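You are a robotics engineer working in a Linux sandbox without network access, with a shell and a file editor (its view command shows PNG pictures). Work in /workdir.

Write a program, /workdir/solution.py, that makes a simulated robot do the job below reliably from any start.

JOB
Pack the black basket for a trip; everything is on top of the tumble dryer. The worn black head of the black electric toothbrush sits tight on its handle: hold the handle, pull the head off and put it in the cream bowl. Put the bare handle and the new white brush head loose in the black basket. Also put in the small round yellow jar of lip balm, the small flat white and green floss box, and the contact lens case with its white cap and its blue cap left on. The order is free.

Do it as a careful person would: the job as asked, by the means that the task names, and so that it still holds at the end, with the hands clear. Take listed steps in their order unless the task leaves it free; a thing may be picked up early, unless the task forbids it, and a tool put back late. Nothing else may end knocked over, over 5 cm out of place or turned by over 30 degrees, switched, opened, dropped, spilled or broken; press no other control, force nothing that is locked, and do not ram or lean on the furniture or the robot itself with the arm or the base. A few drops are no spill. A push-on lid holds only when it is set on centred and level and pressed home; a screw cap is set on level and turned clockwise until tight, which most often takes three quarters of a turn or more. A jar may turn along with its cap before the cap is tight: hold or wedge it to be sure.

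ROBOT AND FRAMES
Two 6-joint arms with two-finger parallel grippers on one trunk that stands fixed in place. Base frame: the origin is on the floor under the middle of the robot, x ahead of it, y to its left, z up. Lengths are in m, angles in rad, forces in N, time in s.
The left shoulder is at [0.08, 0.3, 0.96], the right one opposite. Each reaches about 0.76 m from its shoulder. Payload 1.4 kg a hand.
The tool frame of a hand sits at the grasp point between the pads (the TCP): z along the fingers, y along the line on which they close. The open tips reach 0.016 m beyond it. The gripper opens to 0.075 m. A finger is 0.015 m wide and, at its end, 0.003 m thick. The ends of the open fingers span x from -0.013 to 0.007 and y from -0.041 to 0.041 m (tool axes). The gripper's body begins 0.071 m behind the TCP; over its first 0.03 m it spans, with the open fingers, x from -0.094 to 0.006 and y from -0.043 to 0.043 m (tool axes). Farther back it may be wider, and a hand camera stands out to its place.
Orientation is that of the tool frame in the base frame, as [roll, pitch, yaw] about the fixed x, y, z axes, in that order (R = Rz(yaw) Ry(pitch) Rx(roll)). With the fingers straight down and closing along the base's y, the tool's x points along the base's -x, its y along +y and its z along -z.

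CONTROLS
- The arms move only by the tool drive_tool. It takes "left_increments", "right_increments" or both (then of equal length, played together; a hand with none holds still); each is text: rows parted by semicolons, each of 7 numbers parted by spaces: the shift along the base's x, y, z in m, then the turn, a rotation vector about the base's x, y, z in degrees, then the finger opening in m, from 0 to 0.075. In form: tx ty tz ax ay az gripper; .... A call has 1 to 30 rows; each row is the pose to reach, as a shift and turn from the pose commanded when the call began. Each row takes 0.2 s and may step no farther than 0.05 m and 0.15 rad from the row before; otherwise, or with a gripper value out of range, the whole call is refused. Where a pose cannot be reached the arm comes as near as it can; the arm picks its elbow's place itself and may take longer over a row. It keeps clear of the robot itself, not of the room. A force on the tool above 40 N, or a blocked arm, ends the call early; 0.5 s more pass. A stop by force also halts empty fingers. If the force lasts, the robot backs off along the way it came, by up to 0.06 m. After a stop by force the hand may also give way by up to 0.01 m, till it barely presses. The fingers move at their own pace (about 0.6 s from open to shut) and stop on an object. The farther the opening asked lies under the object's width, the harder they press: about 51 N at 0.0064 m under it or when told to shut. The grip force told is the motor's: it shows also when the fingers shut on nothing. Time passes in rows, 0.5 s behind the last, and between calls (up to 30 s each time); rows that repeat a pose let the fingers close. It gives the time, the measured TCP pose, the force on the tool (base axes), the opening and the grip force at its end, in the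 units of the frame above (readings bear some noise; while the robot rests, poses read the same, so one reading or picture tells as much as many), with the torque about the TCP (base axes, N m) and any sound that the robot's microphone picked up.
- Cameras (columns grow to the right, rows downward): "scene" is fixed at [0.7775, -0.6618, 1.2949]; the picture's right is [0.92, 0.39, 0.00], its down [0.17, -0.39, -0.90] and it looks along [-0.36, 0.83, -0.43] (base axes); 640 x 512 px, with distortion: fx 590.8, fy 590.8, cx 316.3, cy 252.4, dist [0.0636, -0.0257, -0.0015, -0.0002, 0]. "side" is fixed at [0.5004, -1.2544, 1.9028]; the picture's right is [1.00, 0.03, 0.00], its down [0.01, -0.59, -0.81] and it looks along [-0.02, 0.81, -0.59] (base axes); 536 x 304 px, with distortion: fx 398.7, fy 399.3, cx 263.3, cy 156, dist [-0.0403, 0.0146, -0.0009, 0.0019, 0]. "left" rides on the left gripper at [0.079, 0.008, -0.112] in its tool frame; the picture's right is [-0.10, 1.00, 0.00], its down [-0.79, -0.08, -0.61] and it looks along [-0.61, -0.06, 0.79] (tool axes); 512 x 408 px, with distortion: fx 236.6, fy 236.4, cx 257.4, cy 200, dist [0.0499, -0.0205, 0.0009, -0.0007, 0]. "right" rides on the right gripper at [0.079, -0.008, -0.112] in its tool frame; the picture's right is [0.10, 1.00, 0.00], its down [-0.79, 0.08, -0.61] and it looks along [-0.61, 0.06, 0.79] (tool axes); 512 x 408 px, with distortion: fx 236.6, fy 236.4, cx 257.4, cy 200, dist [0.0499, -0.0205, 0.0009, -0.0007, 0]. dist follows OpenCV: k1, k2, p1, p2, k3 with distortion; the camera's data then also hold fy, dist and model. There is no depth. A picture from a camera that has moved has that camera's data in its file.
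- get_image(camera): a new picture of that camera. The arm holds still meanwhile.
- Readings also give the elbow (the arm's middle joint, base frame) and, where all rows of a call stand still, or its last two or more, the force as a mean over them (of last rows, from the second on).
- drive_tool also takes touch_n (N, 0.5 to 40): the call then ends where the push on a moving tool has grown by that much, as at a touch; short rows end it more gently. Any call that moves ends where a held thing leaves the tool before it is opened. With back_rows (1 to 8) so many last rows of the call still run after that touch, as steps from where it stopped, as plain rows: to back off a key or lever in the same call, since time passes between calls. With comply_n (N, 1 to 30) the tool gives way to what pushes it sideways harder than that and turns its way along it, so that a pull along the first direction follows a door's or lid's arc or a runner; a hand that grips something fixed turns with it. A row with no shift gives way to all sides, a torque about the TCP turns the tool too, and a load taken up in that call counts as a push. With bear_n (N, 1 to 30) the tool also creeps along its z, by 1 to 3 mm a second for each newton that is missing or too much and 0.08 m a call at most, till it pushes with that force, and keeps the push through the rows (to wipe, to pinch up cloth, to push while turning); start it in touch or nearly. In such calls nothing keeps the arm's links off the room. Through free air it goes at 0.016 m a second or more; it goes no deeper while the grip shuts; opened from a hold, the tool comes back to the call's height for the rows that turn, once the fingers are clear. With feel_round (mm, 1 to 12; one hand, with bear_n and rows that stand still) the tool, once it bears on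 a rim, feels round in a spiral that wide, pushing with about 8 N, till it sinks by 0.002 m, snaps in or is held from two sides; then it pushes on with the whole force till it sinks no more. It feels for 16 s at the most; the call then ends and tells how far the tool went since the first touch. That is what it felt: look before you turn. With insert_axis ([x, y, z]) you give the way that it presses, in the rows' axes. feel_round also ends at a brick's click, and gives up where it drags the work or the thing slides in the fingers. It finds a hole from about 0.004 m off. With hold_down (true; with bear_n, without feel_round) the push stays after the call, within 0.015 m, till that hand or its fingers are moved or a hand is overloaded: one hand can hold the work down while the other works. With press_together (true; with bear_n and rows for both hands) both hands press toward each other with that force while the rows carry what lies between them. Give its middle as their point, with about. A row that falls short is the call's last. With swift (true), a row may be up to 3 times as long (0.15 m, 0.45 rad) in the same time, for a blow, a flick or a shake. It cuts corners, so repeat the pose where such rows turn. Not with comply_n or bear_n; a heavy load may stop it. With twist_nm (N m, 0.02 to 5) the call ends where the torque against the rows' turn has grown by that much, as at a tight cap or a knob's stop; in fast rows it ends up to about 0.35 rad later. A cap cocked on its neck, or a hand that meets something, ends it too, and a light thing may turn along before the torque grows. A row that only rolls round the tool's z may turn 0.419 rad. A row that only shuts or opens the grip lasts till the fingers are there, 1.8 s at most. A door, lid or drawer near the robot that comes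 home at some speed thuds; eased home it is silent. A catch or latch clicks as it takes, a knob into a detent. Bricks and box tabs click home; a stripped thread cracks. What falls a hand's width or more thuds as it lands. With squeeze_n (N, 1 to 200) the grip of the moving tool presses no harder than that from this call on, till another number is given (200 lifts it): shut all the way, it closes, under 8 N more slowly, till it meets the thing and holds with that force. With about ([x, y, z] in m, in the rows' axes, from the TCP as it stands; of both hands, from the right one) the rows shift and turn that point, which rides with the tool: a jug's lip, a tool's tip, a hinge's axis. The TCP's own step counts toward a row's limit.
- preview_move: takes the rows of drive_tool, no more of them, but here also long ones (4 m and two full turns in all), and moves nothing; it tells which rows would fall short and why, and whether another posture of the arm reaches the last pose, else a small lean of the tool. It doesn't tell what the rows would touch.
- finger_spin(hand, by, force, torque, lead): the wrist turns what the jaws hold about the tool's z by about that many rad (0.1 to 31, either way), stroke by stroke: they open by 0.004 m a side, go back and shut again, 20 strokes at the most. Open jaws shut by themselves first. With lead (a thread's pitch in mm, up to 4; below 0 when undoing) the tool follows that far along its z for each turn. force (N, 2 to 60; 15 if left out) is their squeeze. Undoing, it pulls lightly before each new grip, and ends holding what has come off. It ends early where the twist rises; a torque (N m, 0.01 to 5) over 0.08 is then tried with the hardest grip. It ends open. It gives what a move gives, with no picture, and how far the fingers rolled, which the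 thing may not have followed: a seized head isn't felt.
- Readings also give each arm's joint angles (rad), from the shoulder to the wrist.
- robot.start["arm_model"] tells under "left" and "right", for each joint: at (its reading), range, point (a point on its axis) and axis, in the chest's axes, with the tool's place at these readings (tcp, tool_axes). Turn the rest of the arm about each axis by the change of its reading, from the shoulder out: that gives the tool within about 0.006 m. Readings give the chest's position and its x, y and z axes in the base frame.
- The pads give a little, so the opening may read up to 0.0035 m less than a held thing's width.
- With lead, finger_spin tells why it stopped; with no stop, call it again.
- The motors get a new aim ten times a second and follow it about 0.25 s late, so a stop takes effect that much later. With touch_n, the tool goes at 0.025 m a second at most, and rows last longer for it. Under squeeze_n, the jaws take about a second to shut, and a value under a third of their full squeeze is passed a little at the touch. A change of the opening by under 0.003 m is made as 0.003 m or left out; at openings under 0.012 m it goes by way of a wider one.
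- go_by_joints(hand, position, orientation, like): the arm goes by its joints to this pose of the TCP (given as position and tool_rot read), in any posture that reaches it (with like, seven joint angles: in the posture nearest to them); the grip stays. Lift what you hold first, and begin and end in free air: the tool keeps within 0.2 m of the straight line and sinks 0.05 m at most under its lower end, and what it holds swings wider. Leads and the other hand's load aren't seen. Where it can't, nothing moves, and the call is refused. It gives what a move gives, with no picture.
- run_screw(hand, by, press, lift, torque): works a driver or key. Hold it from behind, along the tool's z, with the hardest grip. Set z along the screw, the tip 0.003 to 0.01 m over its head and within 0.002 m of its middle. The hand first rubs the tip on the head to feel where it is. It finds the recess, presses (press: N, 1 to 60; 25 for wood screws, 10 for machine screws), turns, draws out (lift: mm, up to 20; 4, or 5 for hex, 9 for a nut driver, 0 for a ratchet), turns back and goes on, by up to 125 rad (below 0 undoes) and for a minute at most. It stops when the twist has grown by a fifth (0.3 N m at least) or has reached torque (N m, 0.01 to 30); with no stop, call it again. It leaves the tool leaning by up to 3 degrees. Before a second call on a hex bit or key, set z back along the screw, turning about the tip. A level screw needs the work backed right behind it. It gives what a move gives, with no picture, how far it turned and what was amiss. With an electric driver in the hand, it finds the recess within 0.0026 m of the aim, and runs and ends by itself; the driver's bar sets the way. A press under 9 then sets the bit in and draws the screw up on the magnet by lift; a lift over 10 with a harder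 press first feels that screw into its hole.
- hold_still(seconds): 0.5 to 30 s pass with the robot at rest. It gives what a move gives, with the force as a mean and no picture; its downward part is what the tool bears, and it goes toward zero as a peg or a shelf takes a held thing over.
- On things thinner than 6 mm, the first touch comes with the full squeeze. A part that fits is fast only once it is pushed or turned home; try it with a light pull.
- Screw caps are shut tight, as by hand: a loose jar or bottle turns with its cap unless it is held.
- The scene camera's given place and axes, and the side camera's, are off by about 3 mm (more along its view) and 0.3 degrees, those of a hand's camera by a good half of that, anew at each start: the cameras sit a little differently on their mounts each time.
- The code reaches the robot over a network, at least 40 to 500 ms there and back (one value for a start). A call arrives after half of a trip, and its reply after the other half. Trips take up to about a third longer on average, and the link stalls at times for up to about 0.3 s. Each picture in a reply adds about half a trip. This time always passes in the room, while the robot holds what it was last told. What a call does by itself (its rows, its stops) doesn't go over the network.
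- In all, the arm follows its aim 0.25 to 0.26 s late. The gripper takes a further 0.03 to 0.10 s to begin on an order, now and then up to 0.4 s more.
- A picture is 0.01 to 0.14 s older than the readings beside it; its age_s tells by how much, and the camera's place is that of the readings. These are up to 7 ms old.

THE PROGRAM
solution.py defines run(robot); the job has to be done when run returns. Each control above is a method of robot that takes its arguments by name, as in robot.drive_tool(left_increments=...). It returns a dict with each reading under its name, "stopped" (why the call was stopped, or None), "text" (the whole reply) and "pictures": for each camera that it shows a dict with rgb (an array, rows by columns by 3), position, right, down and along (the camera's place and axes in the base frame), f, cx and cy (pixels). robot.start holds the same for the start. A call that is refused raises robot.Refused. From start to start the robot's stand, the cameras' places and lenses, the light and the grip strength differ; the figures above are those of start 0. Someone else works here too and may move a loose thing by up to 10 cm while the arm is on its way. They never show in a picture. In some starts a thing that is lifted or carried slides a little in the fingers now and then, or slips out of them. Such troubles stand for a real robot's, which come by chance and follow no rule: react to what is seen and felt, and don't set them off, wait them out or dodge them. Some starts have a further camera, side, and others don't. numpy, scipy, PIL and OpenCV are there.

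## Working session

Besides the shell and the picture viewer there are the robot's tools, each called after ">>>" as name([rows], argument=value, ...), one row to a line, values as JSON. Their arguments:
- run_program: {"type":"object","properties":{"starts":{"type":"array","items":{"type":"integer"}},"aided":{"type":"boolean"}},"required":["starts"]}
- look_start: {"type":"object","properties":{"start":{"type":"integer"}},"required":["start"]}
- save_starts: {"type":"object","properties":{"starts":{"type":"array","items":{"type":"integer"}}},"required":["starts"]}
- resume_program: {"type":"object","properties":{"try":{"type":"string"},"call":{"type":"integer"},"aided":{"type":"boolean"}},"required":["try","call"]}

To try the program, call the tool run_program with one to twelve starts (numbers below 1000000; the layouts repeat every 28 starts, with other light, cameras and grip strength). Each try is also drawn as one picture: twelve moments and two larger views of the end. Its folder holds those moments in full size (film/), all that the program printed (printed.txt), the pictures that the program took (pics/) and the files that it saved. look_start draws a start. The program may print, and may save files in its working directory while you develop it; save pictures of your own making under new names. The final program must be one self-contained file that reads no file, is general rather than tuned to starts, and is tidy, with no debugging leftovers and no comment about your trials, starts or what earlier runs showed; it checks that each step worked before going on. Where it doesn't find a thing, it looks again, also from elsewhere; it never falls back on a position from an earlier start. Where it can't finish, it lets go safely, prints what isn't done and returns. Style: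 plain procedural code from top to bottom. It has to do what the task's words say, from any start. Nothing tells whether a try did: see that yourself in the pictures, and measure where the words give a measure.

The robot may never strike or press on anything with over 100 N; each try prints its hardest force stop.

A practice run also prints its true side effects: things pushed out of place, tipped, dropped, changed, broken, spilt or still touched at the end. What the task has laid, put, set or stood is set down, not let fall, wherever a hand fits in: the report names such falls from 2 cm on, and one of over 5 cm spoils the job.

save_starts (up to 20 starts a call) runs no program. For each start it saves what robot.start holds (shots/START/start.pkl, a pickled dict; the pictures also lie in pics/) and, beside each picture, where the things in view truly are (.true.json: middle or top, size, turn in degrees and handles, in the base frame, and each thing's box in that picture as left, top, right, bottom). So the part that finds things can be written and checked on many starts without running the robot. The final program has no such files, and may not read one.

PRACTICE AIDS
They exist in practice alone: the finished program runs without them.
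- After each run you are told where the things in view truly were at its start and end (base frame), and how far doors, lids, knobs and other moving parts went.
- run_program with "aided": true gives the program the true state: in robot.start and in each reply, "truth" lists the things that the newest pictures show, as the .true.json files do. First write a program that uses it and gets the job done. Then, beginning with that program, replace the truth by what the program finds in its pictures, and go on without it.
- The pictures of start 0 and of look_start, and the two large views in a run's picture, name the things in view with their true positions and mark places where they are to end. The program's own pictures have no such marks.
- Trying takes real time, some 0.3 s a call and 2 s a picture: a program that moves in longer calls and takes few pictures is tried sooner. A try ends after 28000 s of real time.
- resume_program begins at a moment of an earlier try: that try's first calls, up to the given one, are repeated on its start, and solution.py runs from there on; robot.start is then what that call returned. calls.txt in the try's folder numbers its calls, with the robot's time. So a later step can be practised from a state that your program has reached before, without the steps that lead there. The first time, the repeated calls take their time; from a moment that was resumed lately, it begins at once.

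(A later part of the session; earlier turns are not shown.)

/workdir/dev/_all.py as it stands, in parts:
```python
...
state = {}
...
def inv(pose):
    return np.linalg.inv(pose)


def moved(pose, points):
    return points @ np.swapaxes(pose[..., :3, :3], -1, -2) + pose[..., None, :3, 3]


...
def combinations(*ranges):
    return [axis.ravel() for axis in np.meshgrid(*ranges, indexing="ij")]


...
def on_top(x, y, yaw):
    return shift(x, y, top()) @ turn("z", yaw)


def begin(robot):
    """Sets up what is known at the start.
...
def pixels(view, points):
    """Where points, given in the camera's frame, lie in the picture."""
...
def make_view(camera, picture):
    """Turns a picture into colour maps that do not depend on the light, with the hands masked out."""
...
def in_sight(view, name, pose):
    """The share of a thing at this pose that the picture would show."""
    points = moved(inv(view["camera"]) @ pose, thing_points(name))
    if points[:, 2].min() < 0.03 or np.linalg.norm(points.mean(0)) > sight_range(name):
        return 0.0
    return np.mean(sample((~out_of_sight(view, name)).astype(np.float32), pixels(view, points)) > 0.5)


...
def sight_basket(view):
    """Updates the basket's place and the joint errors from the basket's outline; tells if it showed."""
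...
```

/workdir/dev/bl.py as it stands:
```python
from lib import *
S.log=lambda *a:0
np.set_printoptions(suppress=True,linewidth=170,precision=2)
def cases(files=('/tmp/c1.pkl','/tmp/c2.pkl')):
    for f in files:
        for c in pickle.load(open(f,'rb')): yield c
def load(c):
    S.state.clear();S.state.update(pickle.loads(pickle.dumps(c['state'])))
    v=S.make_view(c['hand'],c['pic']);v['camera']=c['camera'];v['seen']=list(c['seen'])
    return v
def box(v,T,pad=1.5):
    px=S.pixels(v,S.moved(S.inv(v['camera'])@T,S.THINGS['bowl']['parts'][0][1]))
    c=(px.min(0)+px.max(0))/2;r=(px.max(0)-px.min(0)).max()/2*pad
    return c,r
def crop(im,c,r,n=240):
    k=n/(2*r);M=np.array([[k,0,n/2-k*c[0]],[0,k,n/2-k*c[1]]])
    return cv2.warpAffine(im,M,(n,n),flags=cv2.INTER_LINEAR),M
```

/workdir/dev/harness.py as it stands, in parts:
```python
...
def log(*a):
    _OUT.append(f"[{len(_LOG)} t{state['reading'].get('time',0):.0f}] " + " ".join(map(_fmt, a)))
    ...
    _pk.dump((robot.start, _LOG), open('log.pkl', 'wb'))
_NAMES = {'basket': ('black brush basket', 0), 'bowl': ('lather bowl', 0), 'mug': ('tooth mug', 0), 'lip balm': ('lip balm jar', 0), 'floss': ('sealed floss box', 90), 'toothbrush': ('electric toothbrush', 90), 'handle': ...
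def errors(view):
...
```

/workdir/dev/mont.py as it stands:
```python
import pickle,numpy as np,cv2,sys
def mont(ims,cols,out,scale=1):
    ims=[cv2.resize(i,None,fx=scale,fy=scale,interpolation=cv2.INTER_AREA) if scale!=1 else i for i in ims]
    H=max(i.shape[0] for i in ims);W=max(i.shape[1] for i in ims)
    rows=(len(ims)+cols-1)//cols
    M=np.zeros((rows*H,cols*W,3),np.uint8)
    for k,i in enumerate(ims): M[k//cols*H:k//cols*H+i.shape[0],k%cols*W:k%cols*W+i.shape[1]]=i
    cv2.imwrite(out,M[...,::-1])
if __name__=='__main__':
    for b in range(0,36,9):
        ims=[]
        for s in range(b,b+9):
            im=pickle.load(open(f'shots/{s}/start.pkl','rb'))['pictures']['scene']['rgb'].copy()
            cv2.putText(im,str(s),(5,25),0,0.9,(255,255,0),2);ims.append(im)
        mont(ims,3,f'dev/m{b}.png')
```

View /workdir/dev/v.png

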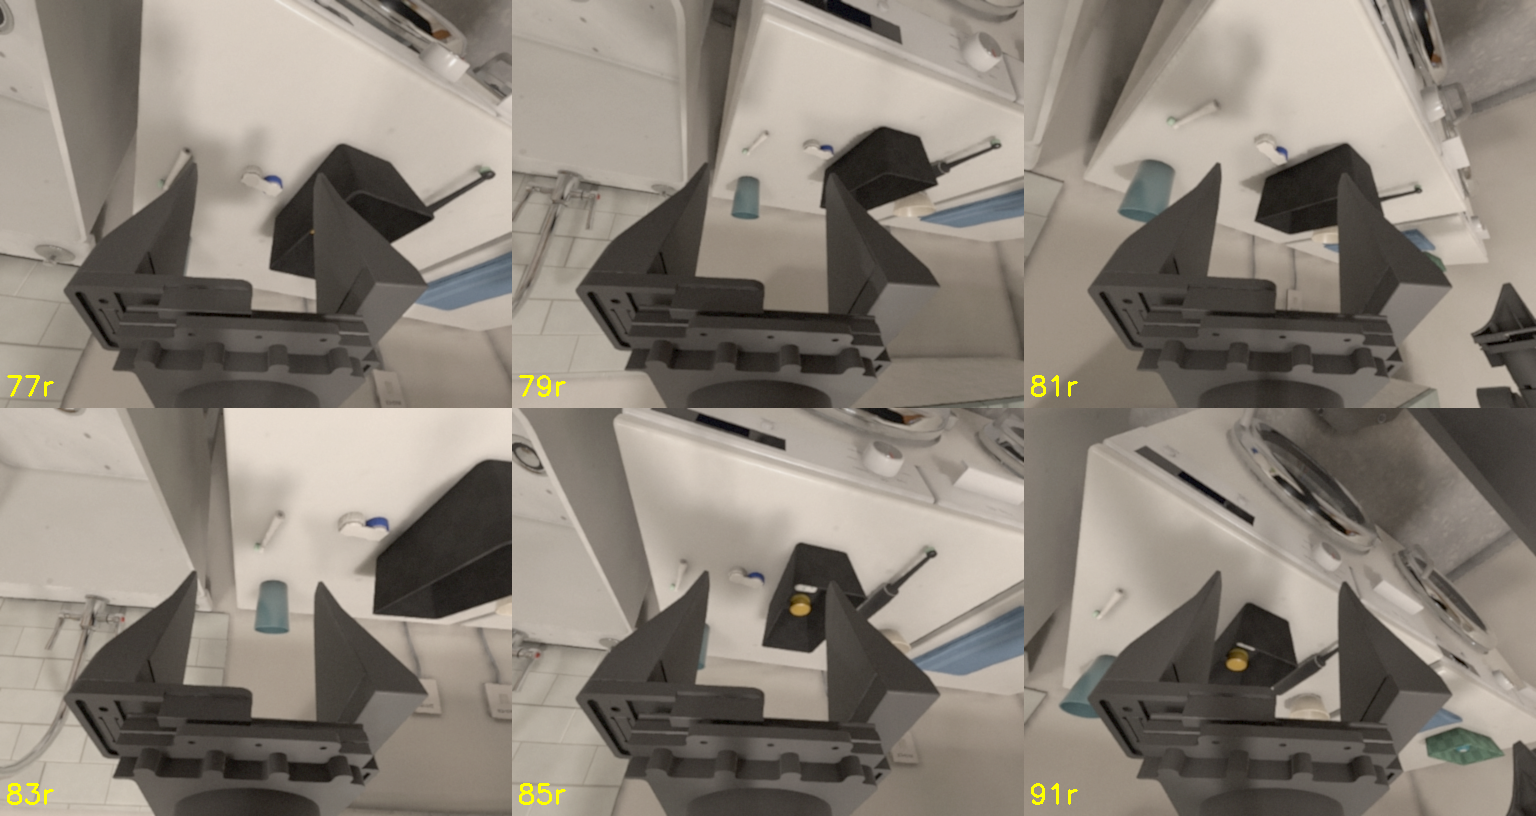

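```bash
cd /workdir && grep -h -o "HEARD heard: .*" runs/*/log.txt | sort | uniq -c; grep -H "HEARD" runs/*/log.txt | grep -v "pop$" | cut -c1-120; grep -h -i -o "heard.*" runs/*/calls.txt | sort | uniq -c | head; cat dev/data.py | head -40
```

```text
      5 HEARD heard: click
      2 HEARD heard: click, click
     67 HEARD heard: pop
     28 HEARD heard: thud
      1 HEARD heard: thud, click, click
      3 HEARD heard: thud, thud
      1 HEARD heard: thud, thud, click
      1 HEARD heard: thud, thud, thud
      1 HEARD heard: thud, thud, thud, click
      1 HEARD heard: thud, thud, thud, thud
runs/015_start22/log.txt:[25 t39] HEARD heard: thud
runs/015_start22/log.txt:[181 t260] HEARD heard: thud, click, click
runs/015_start22/log.txt:[227 t320] HEARD heard: thud, thud, thud, click
runs/015_start23/log.txt:[192 t281] HEARD heard: thud
runs/015_start23/log.txt:[247 t366] HEARD heard: thud
runs/015_start24/log.txt:[25 t40] HEARD heard: thud
runs/015_start24/log.txt:[180 t251] HEARD heard: thud, thud, click
runs/015_start24/log.txt:[192 t264] HEARD heard: click
runs/015_start24/log.txt:[236 t332] HEARD heard: thud, thud
runs/019_start29/log.txt:[163 t247] HEARD heard: thud, thud, thud
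runs/019_start29/log.txt:[184 t282] HEARD heard: click
runs/019_start31/log.txt:[164 t268] HEARD heard: thud
runs/021_start36/log.txt:[123 t187] HEARD heard: click
runs/021_start37/log.txt:[167 t267] HEARD heard: thud
runs/021_start38/log.txt:[161 t243] HEARD heard: thud
runs/021_start38/log.txt:[166 t252] HEARD heard: thud, thud
runs/021_start38/log.txt:[167 t253] HEARD heard: click, click
runs/024_start48/log.txt:[191 t342] HEARD heard: click
runs/024_start52/log.txt:[188 t297] HEARD heard: thud, thud, thud, thud
runs/025_start52/log.txt:[191 t269] HEARD heard: thud
runs/025_start60/log.txt:[122 t168] HEARD heard: click
runs/026_start0/log.txt:[79 t137] HEARD heard: thud
runs/026_start0/log.txt:[97 t170] HEARD heard: thud
runs/026_start0/log.txt:[141 t256] HEARD heard: thud
runs/026_start0/log.txt:[155 t280] HEARD heard: thud
runs/026_start0/log.txt:[208 t368] HEARD heard: thud
runs/026_start0/log.txt:[222 t392] HEARD heard: thud
runs/026_start1/log.txt:[25 t42] HEARD heard: thud
runs/026_start1/log.txt:[77 t129] HEARD heard: thud
runs/026_start1/log.txt:[201 t348] HEARD heard: thud
runs/026_start2/log.txt:[25 t41] HEARD heard: thud
runs/026_start2/log.txt:[93 t155] HEARD heard: thud
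runs/026_start2/log.txt:[212 t365] HEARD heard: thud
runs/026_start3/log.txt:[25 t41] HEARD heard: thud
runs/026_start3/log.txt:[143 t225] HEARD heard: thud
runs/026_start4/log.txt:[77 t138] HEARD heard: thud
runs/026_start4/log.txt:[161 t294] HEARD heard: thud
runs/026_start4/log.txt:[162 t297] HEARD heard: thud, thud
runs/026_start5/log.txt:[25 t43] HEARD heard: thud
runs/026_start5/log.txt:[78 t133] HEARD heard: thud
runs/026_start5/log.txt:[133 t229] HEARD heard: thud
runs/026_start5/log.txt:[177 t309] HEARD heard: thud
runs/028_start77/log.txt:[141 t203] HEARD heard: click, click
from lib import *
S.log=lambda *a:0
def frames(runs):
    """yields (tag, view, truth poses in the estimate's gauge) with state set up"""
    for run in runs:
      for f in sorted(glob.glob(f'/workdir/runs/{run}*/log.pkl')):
        st,L=pickle.load(open(f,'rb'));tag=f.split('/')[-2].replace('_start','s')
        if 'truth' not in st: continue
        S.begin(types.SimpleNamespace(start=st));T={};old=len(L[0])==3
        for i,l in enumerate(L):
            if old:
                if i not in (2,3,4,5,6,7,8,9,10,11,12,13): continue
                h,o,r=l;S.state['reading']=r
            else:
                n,k,o,sn=l
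                if n!='get_image' or k['camera'] not in S.HANDS: continue
                h=k['camera'];S.state.update(sn)
                if i>130 and run=='009': break
            v=S.make_view(h,o['pictures'][h]);ok=S.sight_basket(v)
            if 'basket' not in S.state['places']: continue
            now=truth_poses(o['truth'])
            for t in o['truth']:
                if t['name']=='contact lens case' and 'lens case' not in now: now['lens case']=(*t['centre'][:2],np.radians(t['yaw']),t['centre'][2])
            T.update(now)
            if 'basket' not in T: continue
            G=S.state['places']['basket']@S.inv(S.on_top(*T['basket'][:3]))
            held=[n for n,_ in S.state['held'].values()]
            if 'worn head' in held or 'handle' in held or 'worn head' in S.state['packed']: held.append('toothbrush')
            P={n:G@S.on_top(*t[:3]) for n,t in now.items() if n not in held and n not in S.state['packed'] and n not in('worn head',)}
            if 'new head' in P: P['new head']=P['new head']@S.turn('z',-13*S.DEG)
            yield f"{tag}:{i+1}{h[0]}",v,P,ok
def crop(v,n,P,size=190,draw=False):
    c=S.pixels(v,S.moved(S.inv(v['camera'])@P,S.thing_points(n)));m=c.mean(0);r=max(np.abs(c-m).max()*1.25,18)
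    k=size/(2*r);M=np.array([[k,0,size/2-k*m[0]],[0,k,size/2-k*m[1]]])
    im=cv2.warpAffine(v['lens']['rgb'],M,(size,size),flags=cv2.INTER_CUBIC)
    if draw is not False:
        rel=S.inv(v['camera'])@draw;p,_,_=S.outline(v,n,rel,2)
        for u in S.pixels(v,S.moved(rel,p))@M[:,:2].T+M[:,2]: cv2.circle(im,(int(u[0]+.5),int(u[1]+.5)),0,(255,0,0),-1)
    return im
def visible(v,n,P):
```

```bash
cd /workdir/dev && python - <<'E'
from lib import *
st,L=pickle.load(open('/workdir/runs/028_start77/log.pkl','rb'))
for i in (140,141,142,143,144):
    n,k,o,sn=L[i-1];print(i,n,o['text'][:900],'\n',[t for t in o.get('truth',[]) if 'toothbrush' in t['name']])
E
python t19.py "lens case" "contact lens case" 026 028_start77 | cut -c1-200
```

```text
140 drive_tool time: 203.0
left_position: [0.513, 0.1104, 0.8753]
left_tool_rot: [-3.056, 0.627, -3.06]
left_contact_force: [-2.8, 1.2, 1.0]
left_mean force: [-2.73, 0.72, 0.45]
left_ft_torque: [0.0, -0.03, 0.02]
left_finger_gap: 0.0273
left_finger_force: 51.2
left_joint angles: [0.433, 0.529, 0.0, 1.653, 0.361, 1.787, 0.421]
left_elbow: [0.199, 0.2359, 1.188]
right_position: [0.3161, -0.3631, 1.0161]
right_tool_rot: [3.136, 0.187, 3.089]
right_contact_force: [1.3, -0.3, 0.3]
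right_mean force: [1.59, 0.36, -0.28]
right_ft_torque: [-0.06, -0.04, -0.03]
right_finger_gap: 0.0174
right_finger_force: 0.0
right_joint angles: [-0.237, -0.026, 0.0, 1.691, 1.293, 1.531, -0.182]
right_elbow: [0.073, -0.303, 1.2238]
left joints allow a turn about the tool's z of: [2.443, -1.571]
chest position: [0.0, 0.0, 0.9601]
chest axes: [[1.0, 0.0, 0.0], [0.0, 1.0, 0.0], [0.0, 0.0, 1.0]] 
 [{'name': 'electric toothbrush', 'centre': [0.557, 0.114, 0.866], 'size': [0.028, 0.028, 0.15], 'yaw': -89.0, 'tilt': 89, 'foot_top_z': [0.85, 0.882]}]
141 drive_tool time: 205.2
left_position: [0.4579, 0.1724, 0.9392]
left_tool_rot: [-2.78, 0.433, 3.123]
left_contact_force: [0.9, -1.0, -2.3]
left_ft_torque: [0.05, -0.06, 0.17]
left_finger_gap: 0.0
left_finger_force: 39.1
left_joint angles: [0.182, 0.3, 0.0, 1.702, 0.658, 1.281, 0.152]
left_elbow: [0.156, 0.2821, 1.2121]
right_position: [0.3161, -0.3631, 1.0162]
right_tool_rot: [3.136, 0.187, 3.089]
right_contact_force: [1.8, 0.5, -0.8]
right_ft_torque: [-0.06, -0.03, -0.05]
right_finger_gap: 0.0174
right_finger_force: 0.1
right_joint angles: [-0.237, -0.026, 0.0, 1.691, 1.293, 1.531, -0.182]
right_elbow: [0.073, -0.303, 1.2238]
left joints allow a turn about the tool's z of: [2.269, -1.92]
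chest position: [0.0, 0.0, 0.9601]
chest axes: [[1.0, 0.0, 0.0], [0.0, 1.0, 0.0], [0.0, 0.0, 1.0]]
heard: click, click
stopped in row 7 (left hand): the held thing left the tool; the commanded pose is now the measu 
 [{'name': 'electric toothbrush', 'centre': [0.534, 0.134, 0.866], 'size': [0.028, 0.028, 0.15], 'yaw': -97.0, 'tilt': 89, 'foot_top_z': [0.85, 0.881]}]
142 drive_tool time: 206.2
left_position: [0.4579, 0.172, 0.939]
left_tool_rot: [-2.78, 0.433, 3.123]
left_contact_force: [0.7, 0.5, -0.3]
left_mean force: [-0.2, -0.31, -0.12]
left_ft_torque: [-0.02, -0.01, 0.02]
left_finger_gap: 0.0
left_finger_force: 39.8
left_joint angles: [0.182, 0.3, 0.0, 1.702, 0.658, 1.281, 0.154]
left_elbow: [0.156, 0.2821, 1.2121]
right_position: [0.3162, -0.3631, 1.0162]
right_tool_rot: [3.136, 0.187, 3.089]
right_contact_force: [-0.5, -0.1, -0.5]
right_mean force: [0.6, -0.03, 0.39]
right_ft_torque: [-0.01, -0.02, 0.01]
right_finger_gap: 0.0174
right_finger_force: 0.0
right_joint angles: [-0.236, -0.026, 0.0, 1.691, 1.293, 1.532, -0.18]
right_elbow: [0.073, -0.303, 1.2238]
left joints allow a turn about the tool's z of: [2.269, -1.92]
chest position: [0.0, 0.0, 0.9601]
chest axes: [[1.0, 0.0, 0.0], [0.0, 1.0, 0.0], [0.0, 0.0, 1.0]] 
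 [{'name': 'electric toothbrush', 'centre': [0.534, 0.134, 0.866], 'size': [0.028, 0.028, 0.15], 'yaw': -97.0, 'tilt': 89, 'foot_top_z': [0.85, 0.881]}]
143 drive_tool time: 208.8
left_position: [0.4136, 0.1814, 0.9987]
left_tool_rot: [-3.096, 0.253, 2.894]
left_contact_force: [-7.8, 3.2, -4.9]
left_ft_torque: [-0.05, -0.04, 0.01]
left_finger_gap: 0.075
left_finger_force: 0.0
left_joint angles: [0.304, 0.326, 0.0, 1.356, 1.204, 1.539, 0.054]
left_elbow: [0.1601, 0.269, 1.21]
right_position: [0.3162, -0.363, 1.0162]
right_tool_rot: [3.136, 0.187, 3.089]
right_contact_force: [-0.6, 1.0, -0.8]
right_ft_torque: [0.01, 0.03, -0.02]
right_finger_gap: 0.0174
right_finger_force: 0.1
right_joint angles: [-0.236, -0.026, 0.0, 1.691, 1.293, 1.532, -0.18]
right_elbow: [0.073, -0.303, 1.2238]
left joints allow a turn about the tool's z of: [2.094, -2.094]
chest position: [0.0, 0.0, 0.9601]
chest axes: [[1.0, 0.0, 0.0], [0.0, 1.0, 0.0], [0.0, 0.0, 1.0]] 
 [{'name': 'electric toothbrush', 'centre': [0.534, 0.134, 0.866], 'size': [0.028, 0.028, 0.15], 'yaw': -97.0, 'tilt': 89, 'foot_top_z': [0.85, 0.881]}]
144 get_image taken 
 [{'name': 'electric toothbrush', 'centre': [0.534, 0.134, 0.866], 'size': [0.028, 0.028, 0.15], 'yaw': -97.0, 'tilt': 89, 'foot_top_z': [0.85, 0.881]}]
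026_start1 159 False [0.42, -0.075, 0.86] -108.0 180 [ 0.42 -0.11  2.81] [0.15 0.47] [1. 1.] [0] 0.30686274509803924
026_start1 161 False [0.42, -0.075, 0.86] -108.0 180 [ 0.41 -0.11  3.96] [0.24 0.59] [1. 1.] [0] 0.41316526610644255
026_start1 163 False [0.42, -0.075, 0.86] -108.0 180 [ 0.39 -0.14  0.7 ] [0.27 0.14] [1. 1.] [0] 0.20358090185676392
026_start1 167 True [0.42, -0.075, 0.86] -108.0 180 [ 0.42 -0.09  4.17] [0.67 0.5 ] [1. 1.] [0] 0.5833333333333333
026_start1 169 False [0.42, -0.075, 0.86] -108.0 180 [ 0.41 -0.14  1.97] [0.08 0.3 ] [1. 1.] [0] 0.19178571428571428
026_start2 172 False [0.405, -0.048, 0.86] -26.0 180 [ 0.4  -0.06  4.95] [0.18 0.85] [1.  0.8] [0] 0.48878571428571427
026_start2 176 False [0.405, -0.048, 0.86] -26.0 180 [ 0.41 -0.06  5.11] [0.22 0.38] [1.  0.8] [0] 0.28494565217391304
026_start2 180 False [0.405, -0.048, 0.86] -26.0 180 [ 0.41 -0.06  5.23] [0.19 0.83] [1.   0.88] [0] 0.4913384119905858
026_start2 182 False [0.405, -0.048, 0.86] -26.0 180 [ 0.42 -0.06  4.31] [0.19 0.64] [1.   0.61] [0] 0.3798494983277592
026_start2 186 False [0.405, -0.048, 0.86] -26.0 180 [ 0.41 -0.05  5.56] [0.48 0.86] [1.   0.74] [0] 0.6328320802005012
026_start2 195 False [0.405, -0.048, 0.86] -26.0 180
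026_start2 201 False [0.405, -0.048, 0.86] -26.0 180
026_start2 216 False [0.405, -0.048, 0.86] -26.0 180 [ 0.42 -0.06  4.79] [0.12 0.6 ] [1.   0.67] [0] 0.33060606060606057
026_start3 147 False [0.409, -0.194, 0.86] -146.0 180
026_start3 149 False [0.409, -0.194, 0.86] -146.0 180 [ 0.36 -0.23  1.22] [0.27 0.3 ] [1. 1.] [0] 0.2833333333333333
026_start3 151 False [0.409, -0.194, 0.86] -146.0 180
026_start3 155 False [0.409, -0.194, 0.86] -146.0 180 [ 0.4  -0.2   3.51] [0.19 0.36] [1. 1.] [0] 0.27375
026_start3 157 False [0.409, -0.194, 0.86] -146.0 180
026_start3 161 False [0.409, -0.194, 0.86] -146.0 180 [ 0.38 -0.18  5.3 ] [0.07 0.54] [1. 1.] [0] 0.3049450549450549
026_start3 238 False [0.409, -0.194, 0.86] -146.0 180
026_start3 240 False [0.409, -0.194, 0.86] -146.0 180
026_start5 137 False [0.43, -0.115, 0.86] 54.0 180
026_start5 139 False [0.43, -0.115, 0.86] 54.0 180
026_start5 141 False [0.43, -0.115, 0.86] 54.0 180
026_start5 143 False [0.43, -0.115, 0.86] 54.0 180
026_start5 145 False [0.43, -0.115, 0.86] 54.0 180 [ 0.42 -0.11  1.55] [0.11 0.92] [1. 1.] [0] 0.5170940170940171
026_start5 147 False [0.43, -0.115, 0.86] 54.0 180
026_start5 151 False [0.43, -0.115, 0.86] 54.0 180 [ 0.42 -0.1   5.71] [0.38 0.47] [0.4 1. ] [0] 0.3905921052631579
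026_start5 181 False [0.43, -0.115, 0.86] 54.0 180
028_start77 77 False [0.538, -0.117, 0.86] 81.0 180 [ 0.53 -0.11  2.11] [0.16 0.74] [1. 1.] [0] 0.44956521739130434
028_start77 81 False [0.538, -0.117, 0.86] 81.0 180 [ 0.54 -0.11  2.65] [0.24 0.71] [1. 1.] [0] 0.47198879551820727
028_start77 83 False [0.538, -0.117, 0.86] 81.0 180 [ 0.53 -0.11  2.51] [0.23 0.83] [1. 1.] [0] 0.5333333333333333
028_start77 85 False [0.538, -0.117, 0.86] 81.0 180 [ 0.53 -0.11  2.23] [0.22 0.75] [1. 1.] [0] 0.4861111111111111
028_start77 89 False [0.538, -0.117, 0.86] 81.0 180 [ 0.53 -0.11  2.27] [0.19 0.81] [1. 1.] [0] 0.5008445945945946
028_start77 109 False [0.538, -0.117, 0.86] 81.0 180 [ 0.54 -0.11  2.02] [0.06 0.63] [1. 1.] [0] 0.347158438576349
028_start77 117 False [0.538, -0.117, 0.86] 81.0 180 [ 0.53 -0.11  2.21] [0.11 0.72] [1. 1.] [0] 0.41684782608695653
028_start77 251 False [0.538, -0.117, 0.86] 81.0 180 [ 0.54 -0.1   2.37] [0.14 0.79] [1. 1.] [0] 0.46616541353383456
```

View /workdir/dev/v.png

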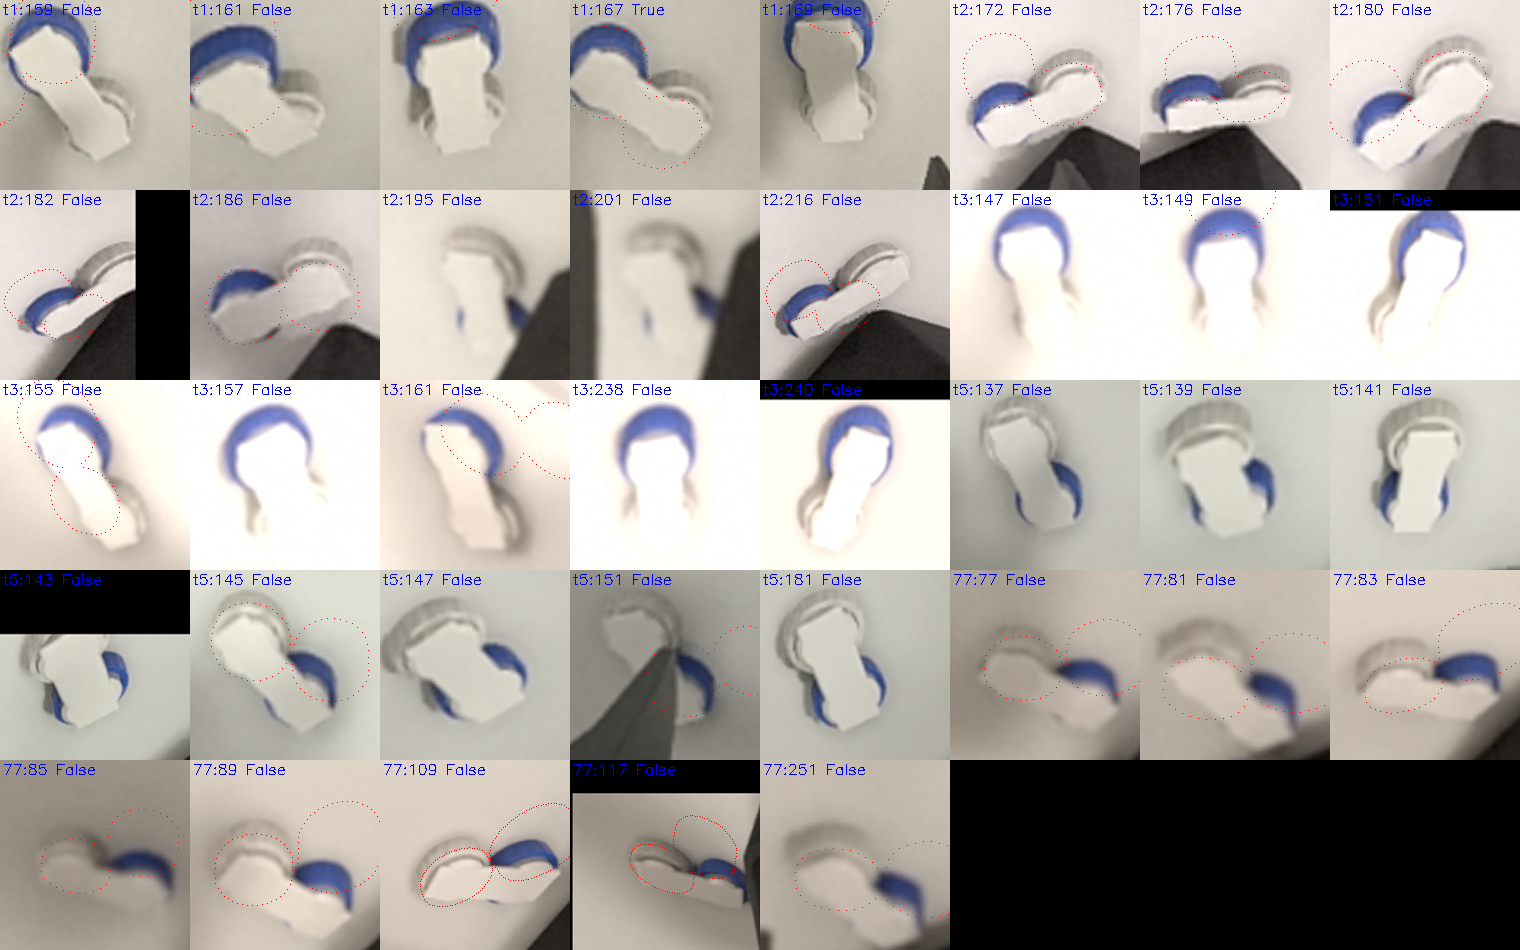

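```bash
cd /workdir/dev && cat > t27.py <<'E'
from data import *
import re
out=[]
for run in ('026','028_start77','027_start64','028_start73','028_start74','028_start75'):
  for f in sorted(glob.glob(f'/workdir/runs/{run}*/log.pkl')):
    st,L=pickle.load(open(f,'rb'));S.begin(types.SimpleNamespace(start=st));last=None
    looks={int(l.split()[0][1:]) for l in open(f.replace('.pkl','.txt')) if '] look' in l}
    for i,(n,k,o,sn) in enumerate(L):
        if i+1 not in looks or n!='get_image' or 'lens case' not in sn['resting']: continue
        t=[t for t in o['truth'] if t['name']=='contact lens case' and 'centre' in t]
        b=[t for t in o['truth'] if t['name']=='black brush basket' and 'centre' in t]
        S.state.update(sn);h=k['camera'];v=S.make_view(h,o['pictures'][h]);S.sight_basket(v)
        P=None;tilt=None
        if t and b and 'basket' in S.state['places']:
            G=S.state['places']['basket']@S.inv(S.on_top(*b[0]['centre'][:2],np.radians(b[0]['yaw'])))
            P=G@S.on_top(*t[0]['centre'][:2],np.radians(t[0]['yaw']));tilt=t[0]['tilt']
            if last is None: print(t[0]);last=1
        st2={key:S.state[key] for key in S.state if key not in('robot','trace')}
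        st2['reading']={a:b for a,b in st2['reading'].items() if a not in('pictures','truth','text')}
        out.append(dict(run=f.split('/')[-2],i=i+1,hand=h,pic=o['pictures'][h],camera=v['camera'],state=pickle.loads(pickle.dumps(st2)),T=P,tilt=tilt,seen=['basket'],share=0 if P is None else S.in_sight(v,'lens case',P)))
pickle.dump(out,open('/tmp/l1.pkl','wb'));print(len(out),sum(o['share']>.5 and o['tilt']>170 for o in out),sum(o['share']>.5 and o['tilt']<10 for o in out))
E
python t27.py; cat > t28.py <<'E'
from bl import *
import data
ims=[]
for c in cases(['/tmp/l1.pkl']):
    if c['share']<.9 or c['tilt']<170: continue
    v=load(c)
    if np.linalg.norm(c['camera'][:3,3]-c['T'][:3,3])>.25: continue
    # rectified on the plane of the base's top
    g=np.array(S.combinations(np.linspace(-.04,.04,400),np.linspace(-.03,.03,300),[0.016])).T
    px=S.pixels(v,S.moved(S.inv(v['camera'])@c['T'],g)).reshape(400,300,2).astype(np.float32)
    im=cv2.remap(c['pic']['rgb'],px,None,cv2.INTER_CUBIC);im=(255*(im/255.)**.8).astype(np.uint8).copy()
    for x in range(0,400,50): cv2.line(im,(0,x),(8,x),(255,0,0))
    for y in range(0,300,50): cv2.line(im,(y,0),(y,8),(255,0,0))
    cv2.putText(im,c['run'][-2:]+':%d'%c['i'],(10,390),0,.6,(255,0,0),1)
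    ims.append(im)
mont(ims[:10],5,'/workdir/dev/v.png')
E
python t28.py
```

```text
{'name': 'contact lens case', 'centre': [0.5, -0.14, 0.856], 'size': [0.056, 0.024, 0.012], 'yaw': 0.0, 'tilt': 0, 'foot_top_z': [0.85, 0.862]}
{'name': 'contact lens case', 'centre': [0.45, -0.04, 0.856], 'size': [0.056, 0.024, 0.012], 'yaw': 0.0, 'tilt': 0, 'foot_top_z': [0.85, 0.862]}
{'name': 'contact lens case', 'centre': [0.45, -0.09, 0.856], 'size': [0.056, 0.024, 0.012], 'yaw': 0.0, 'tilt': 0, 'foot_top_z': [0.85, 0.862]}
{'name': 'contact lens case', 'centre': [0.5, -0.14, 0.856], 'size': [0.056, 0.024, 0.012], 'yaw': 0.0, 'tilt': 0, 'foot_top_z': [0.85, 0.862]}
{'name': 'contact lens case', 'centre': [0.45, -0.04, 0.856], 'size': [0.056, 0.024, 0.012], 'yaw': 0.0, 'tilt': 0, 'foot_top_z': [0.85, 0.862]}
{'name': 'contact lens case', 'centre': [0.45, -0.09, 0.856], 'size': [0.056, 0.024, 0.012], 'yaw': 0.0, 'tilt': 0, 'foot_top_z': [0.85, 0.862]}
{'name': 'contact lens case', 'centre': [0.5, -0.14, 0.856], 'size': [0.056, 0.024, 0.012], 'yaw': 0.0, 'tilt': 0, 'foot_top_z': [0.85, 0.862]}
{'name': 'contact lens case', 'centre': [0.45, -0.09, 0.856], 'size': [0.056, 0.024, 0.012], 'yaw': 0.0, 'tilt': 0, 'foot_top_z': [0.85, 0.862]}
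{'name': 'contact lens case', 'centre': [0.45, -0.09, 0.856], 'size': [0.056, 0.024, 0.012], 'yaw': 0.0, 'tilt': 0, 'foot_top_z': [0.85, 0.862]}
{'name': 'contact lens case', 'centre': [0.5, -0.14, 0.856], 'size': [0.056, 0.024, 0.012], 'yaw': 0.0, 'tilt': 0, 'foot_top_z': [0.85, 0.862]}
{'name': 'contact lens case', 'centre': [0.45, -0.04, 0.856], 'size': [0.056, 0.024, 0.012], 'yaw': 0.0, 'tilt': 0, 'foot_top_z': [0.85, 0.862]}
395 46 92
```

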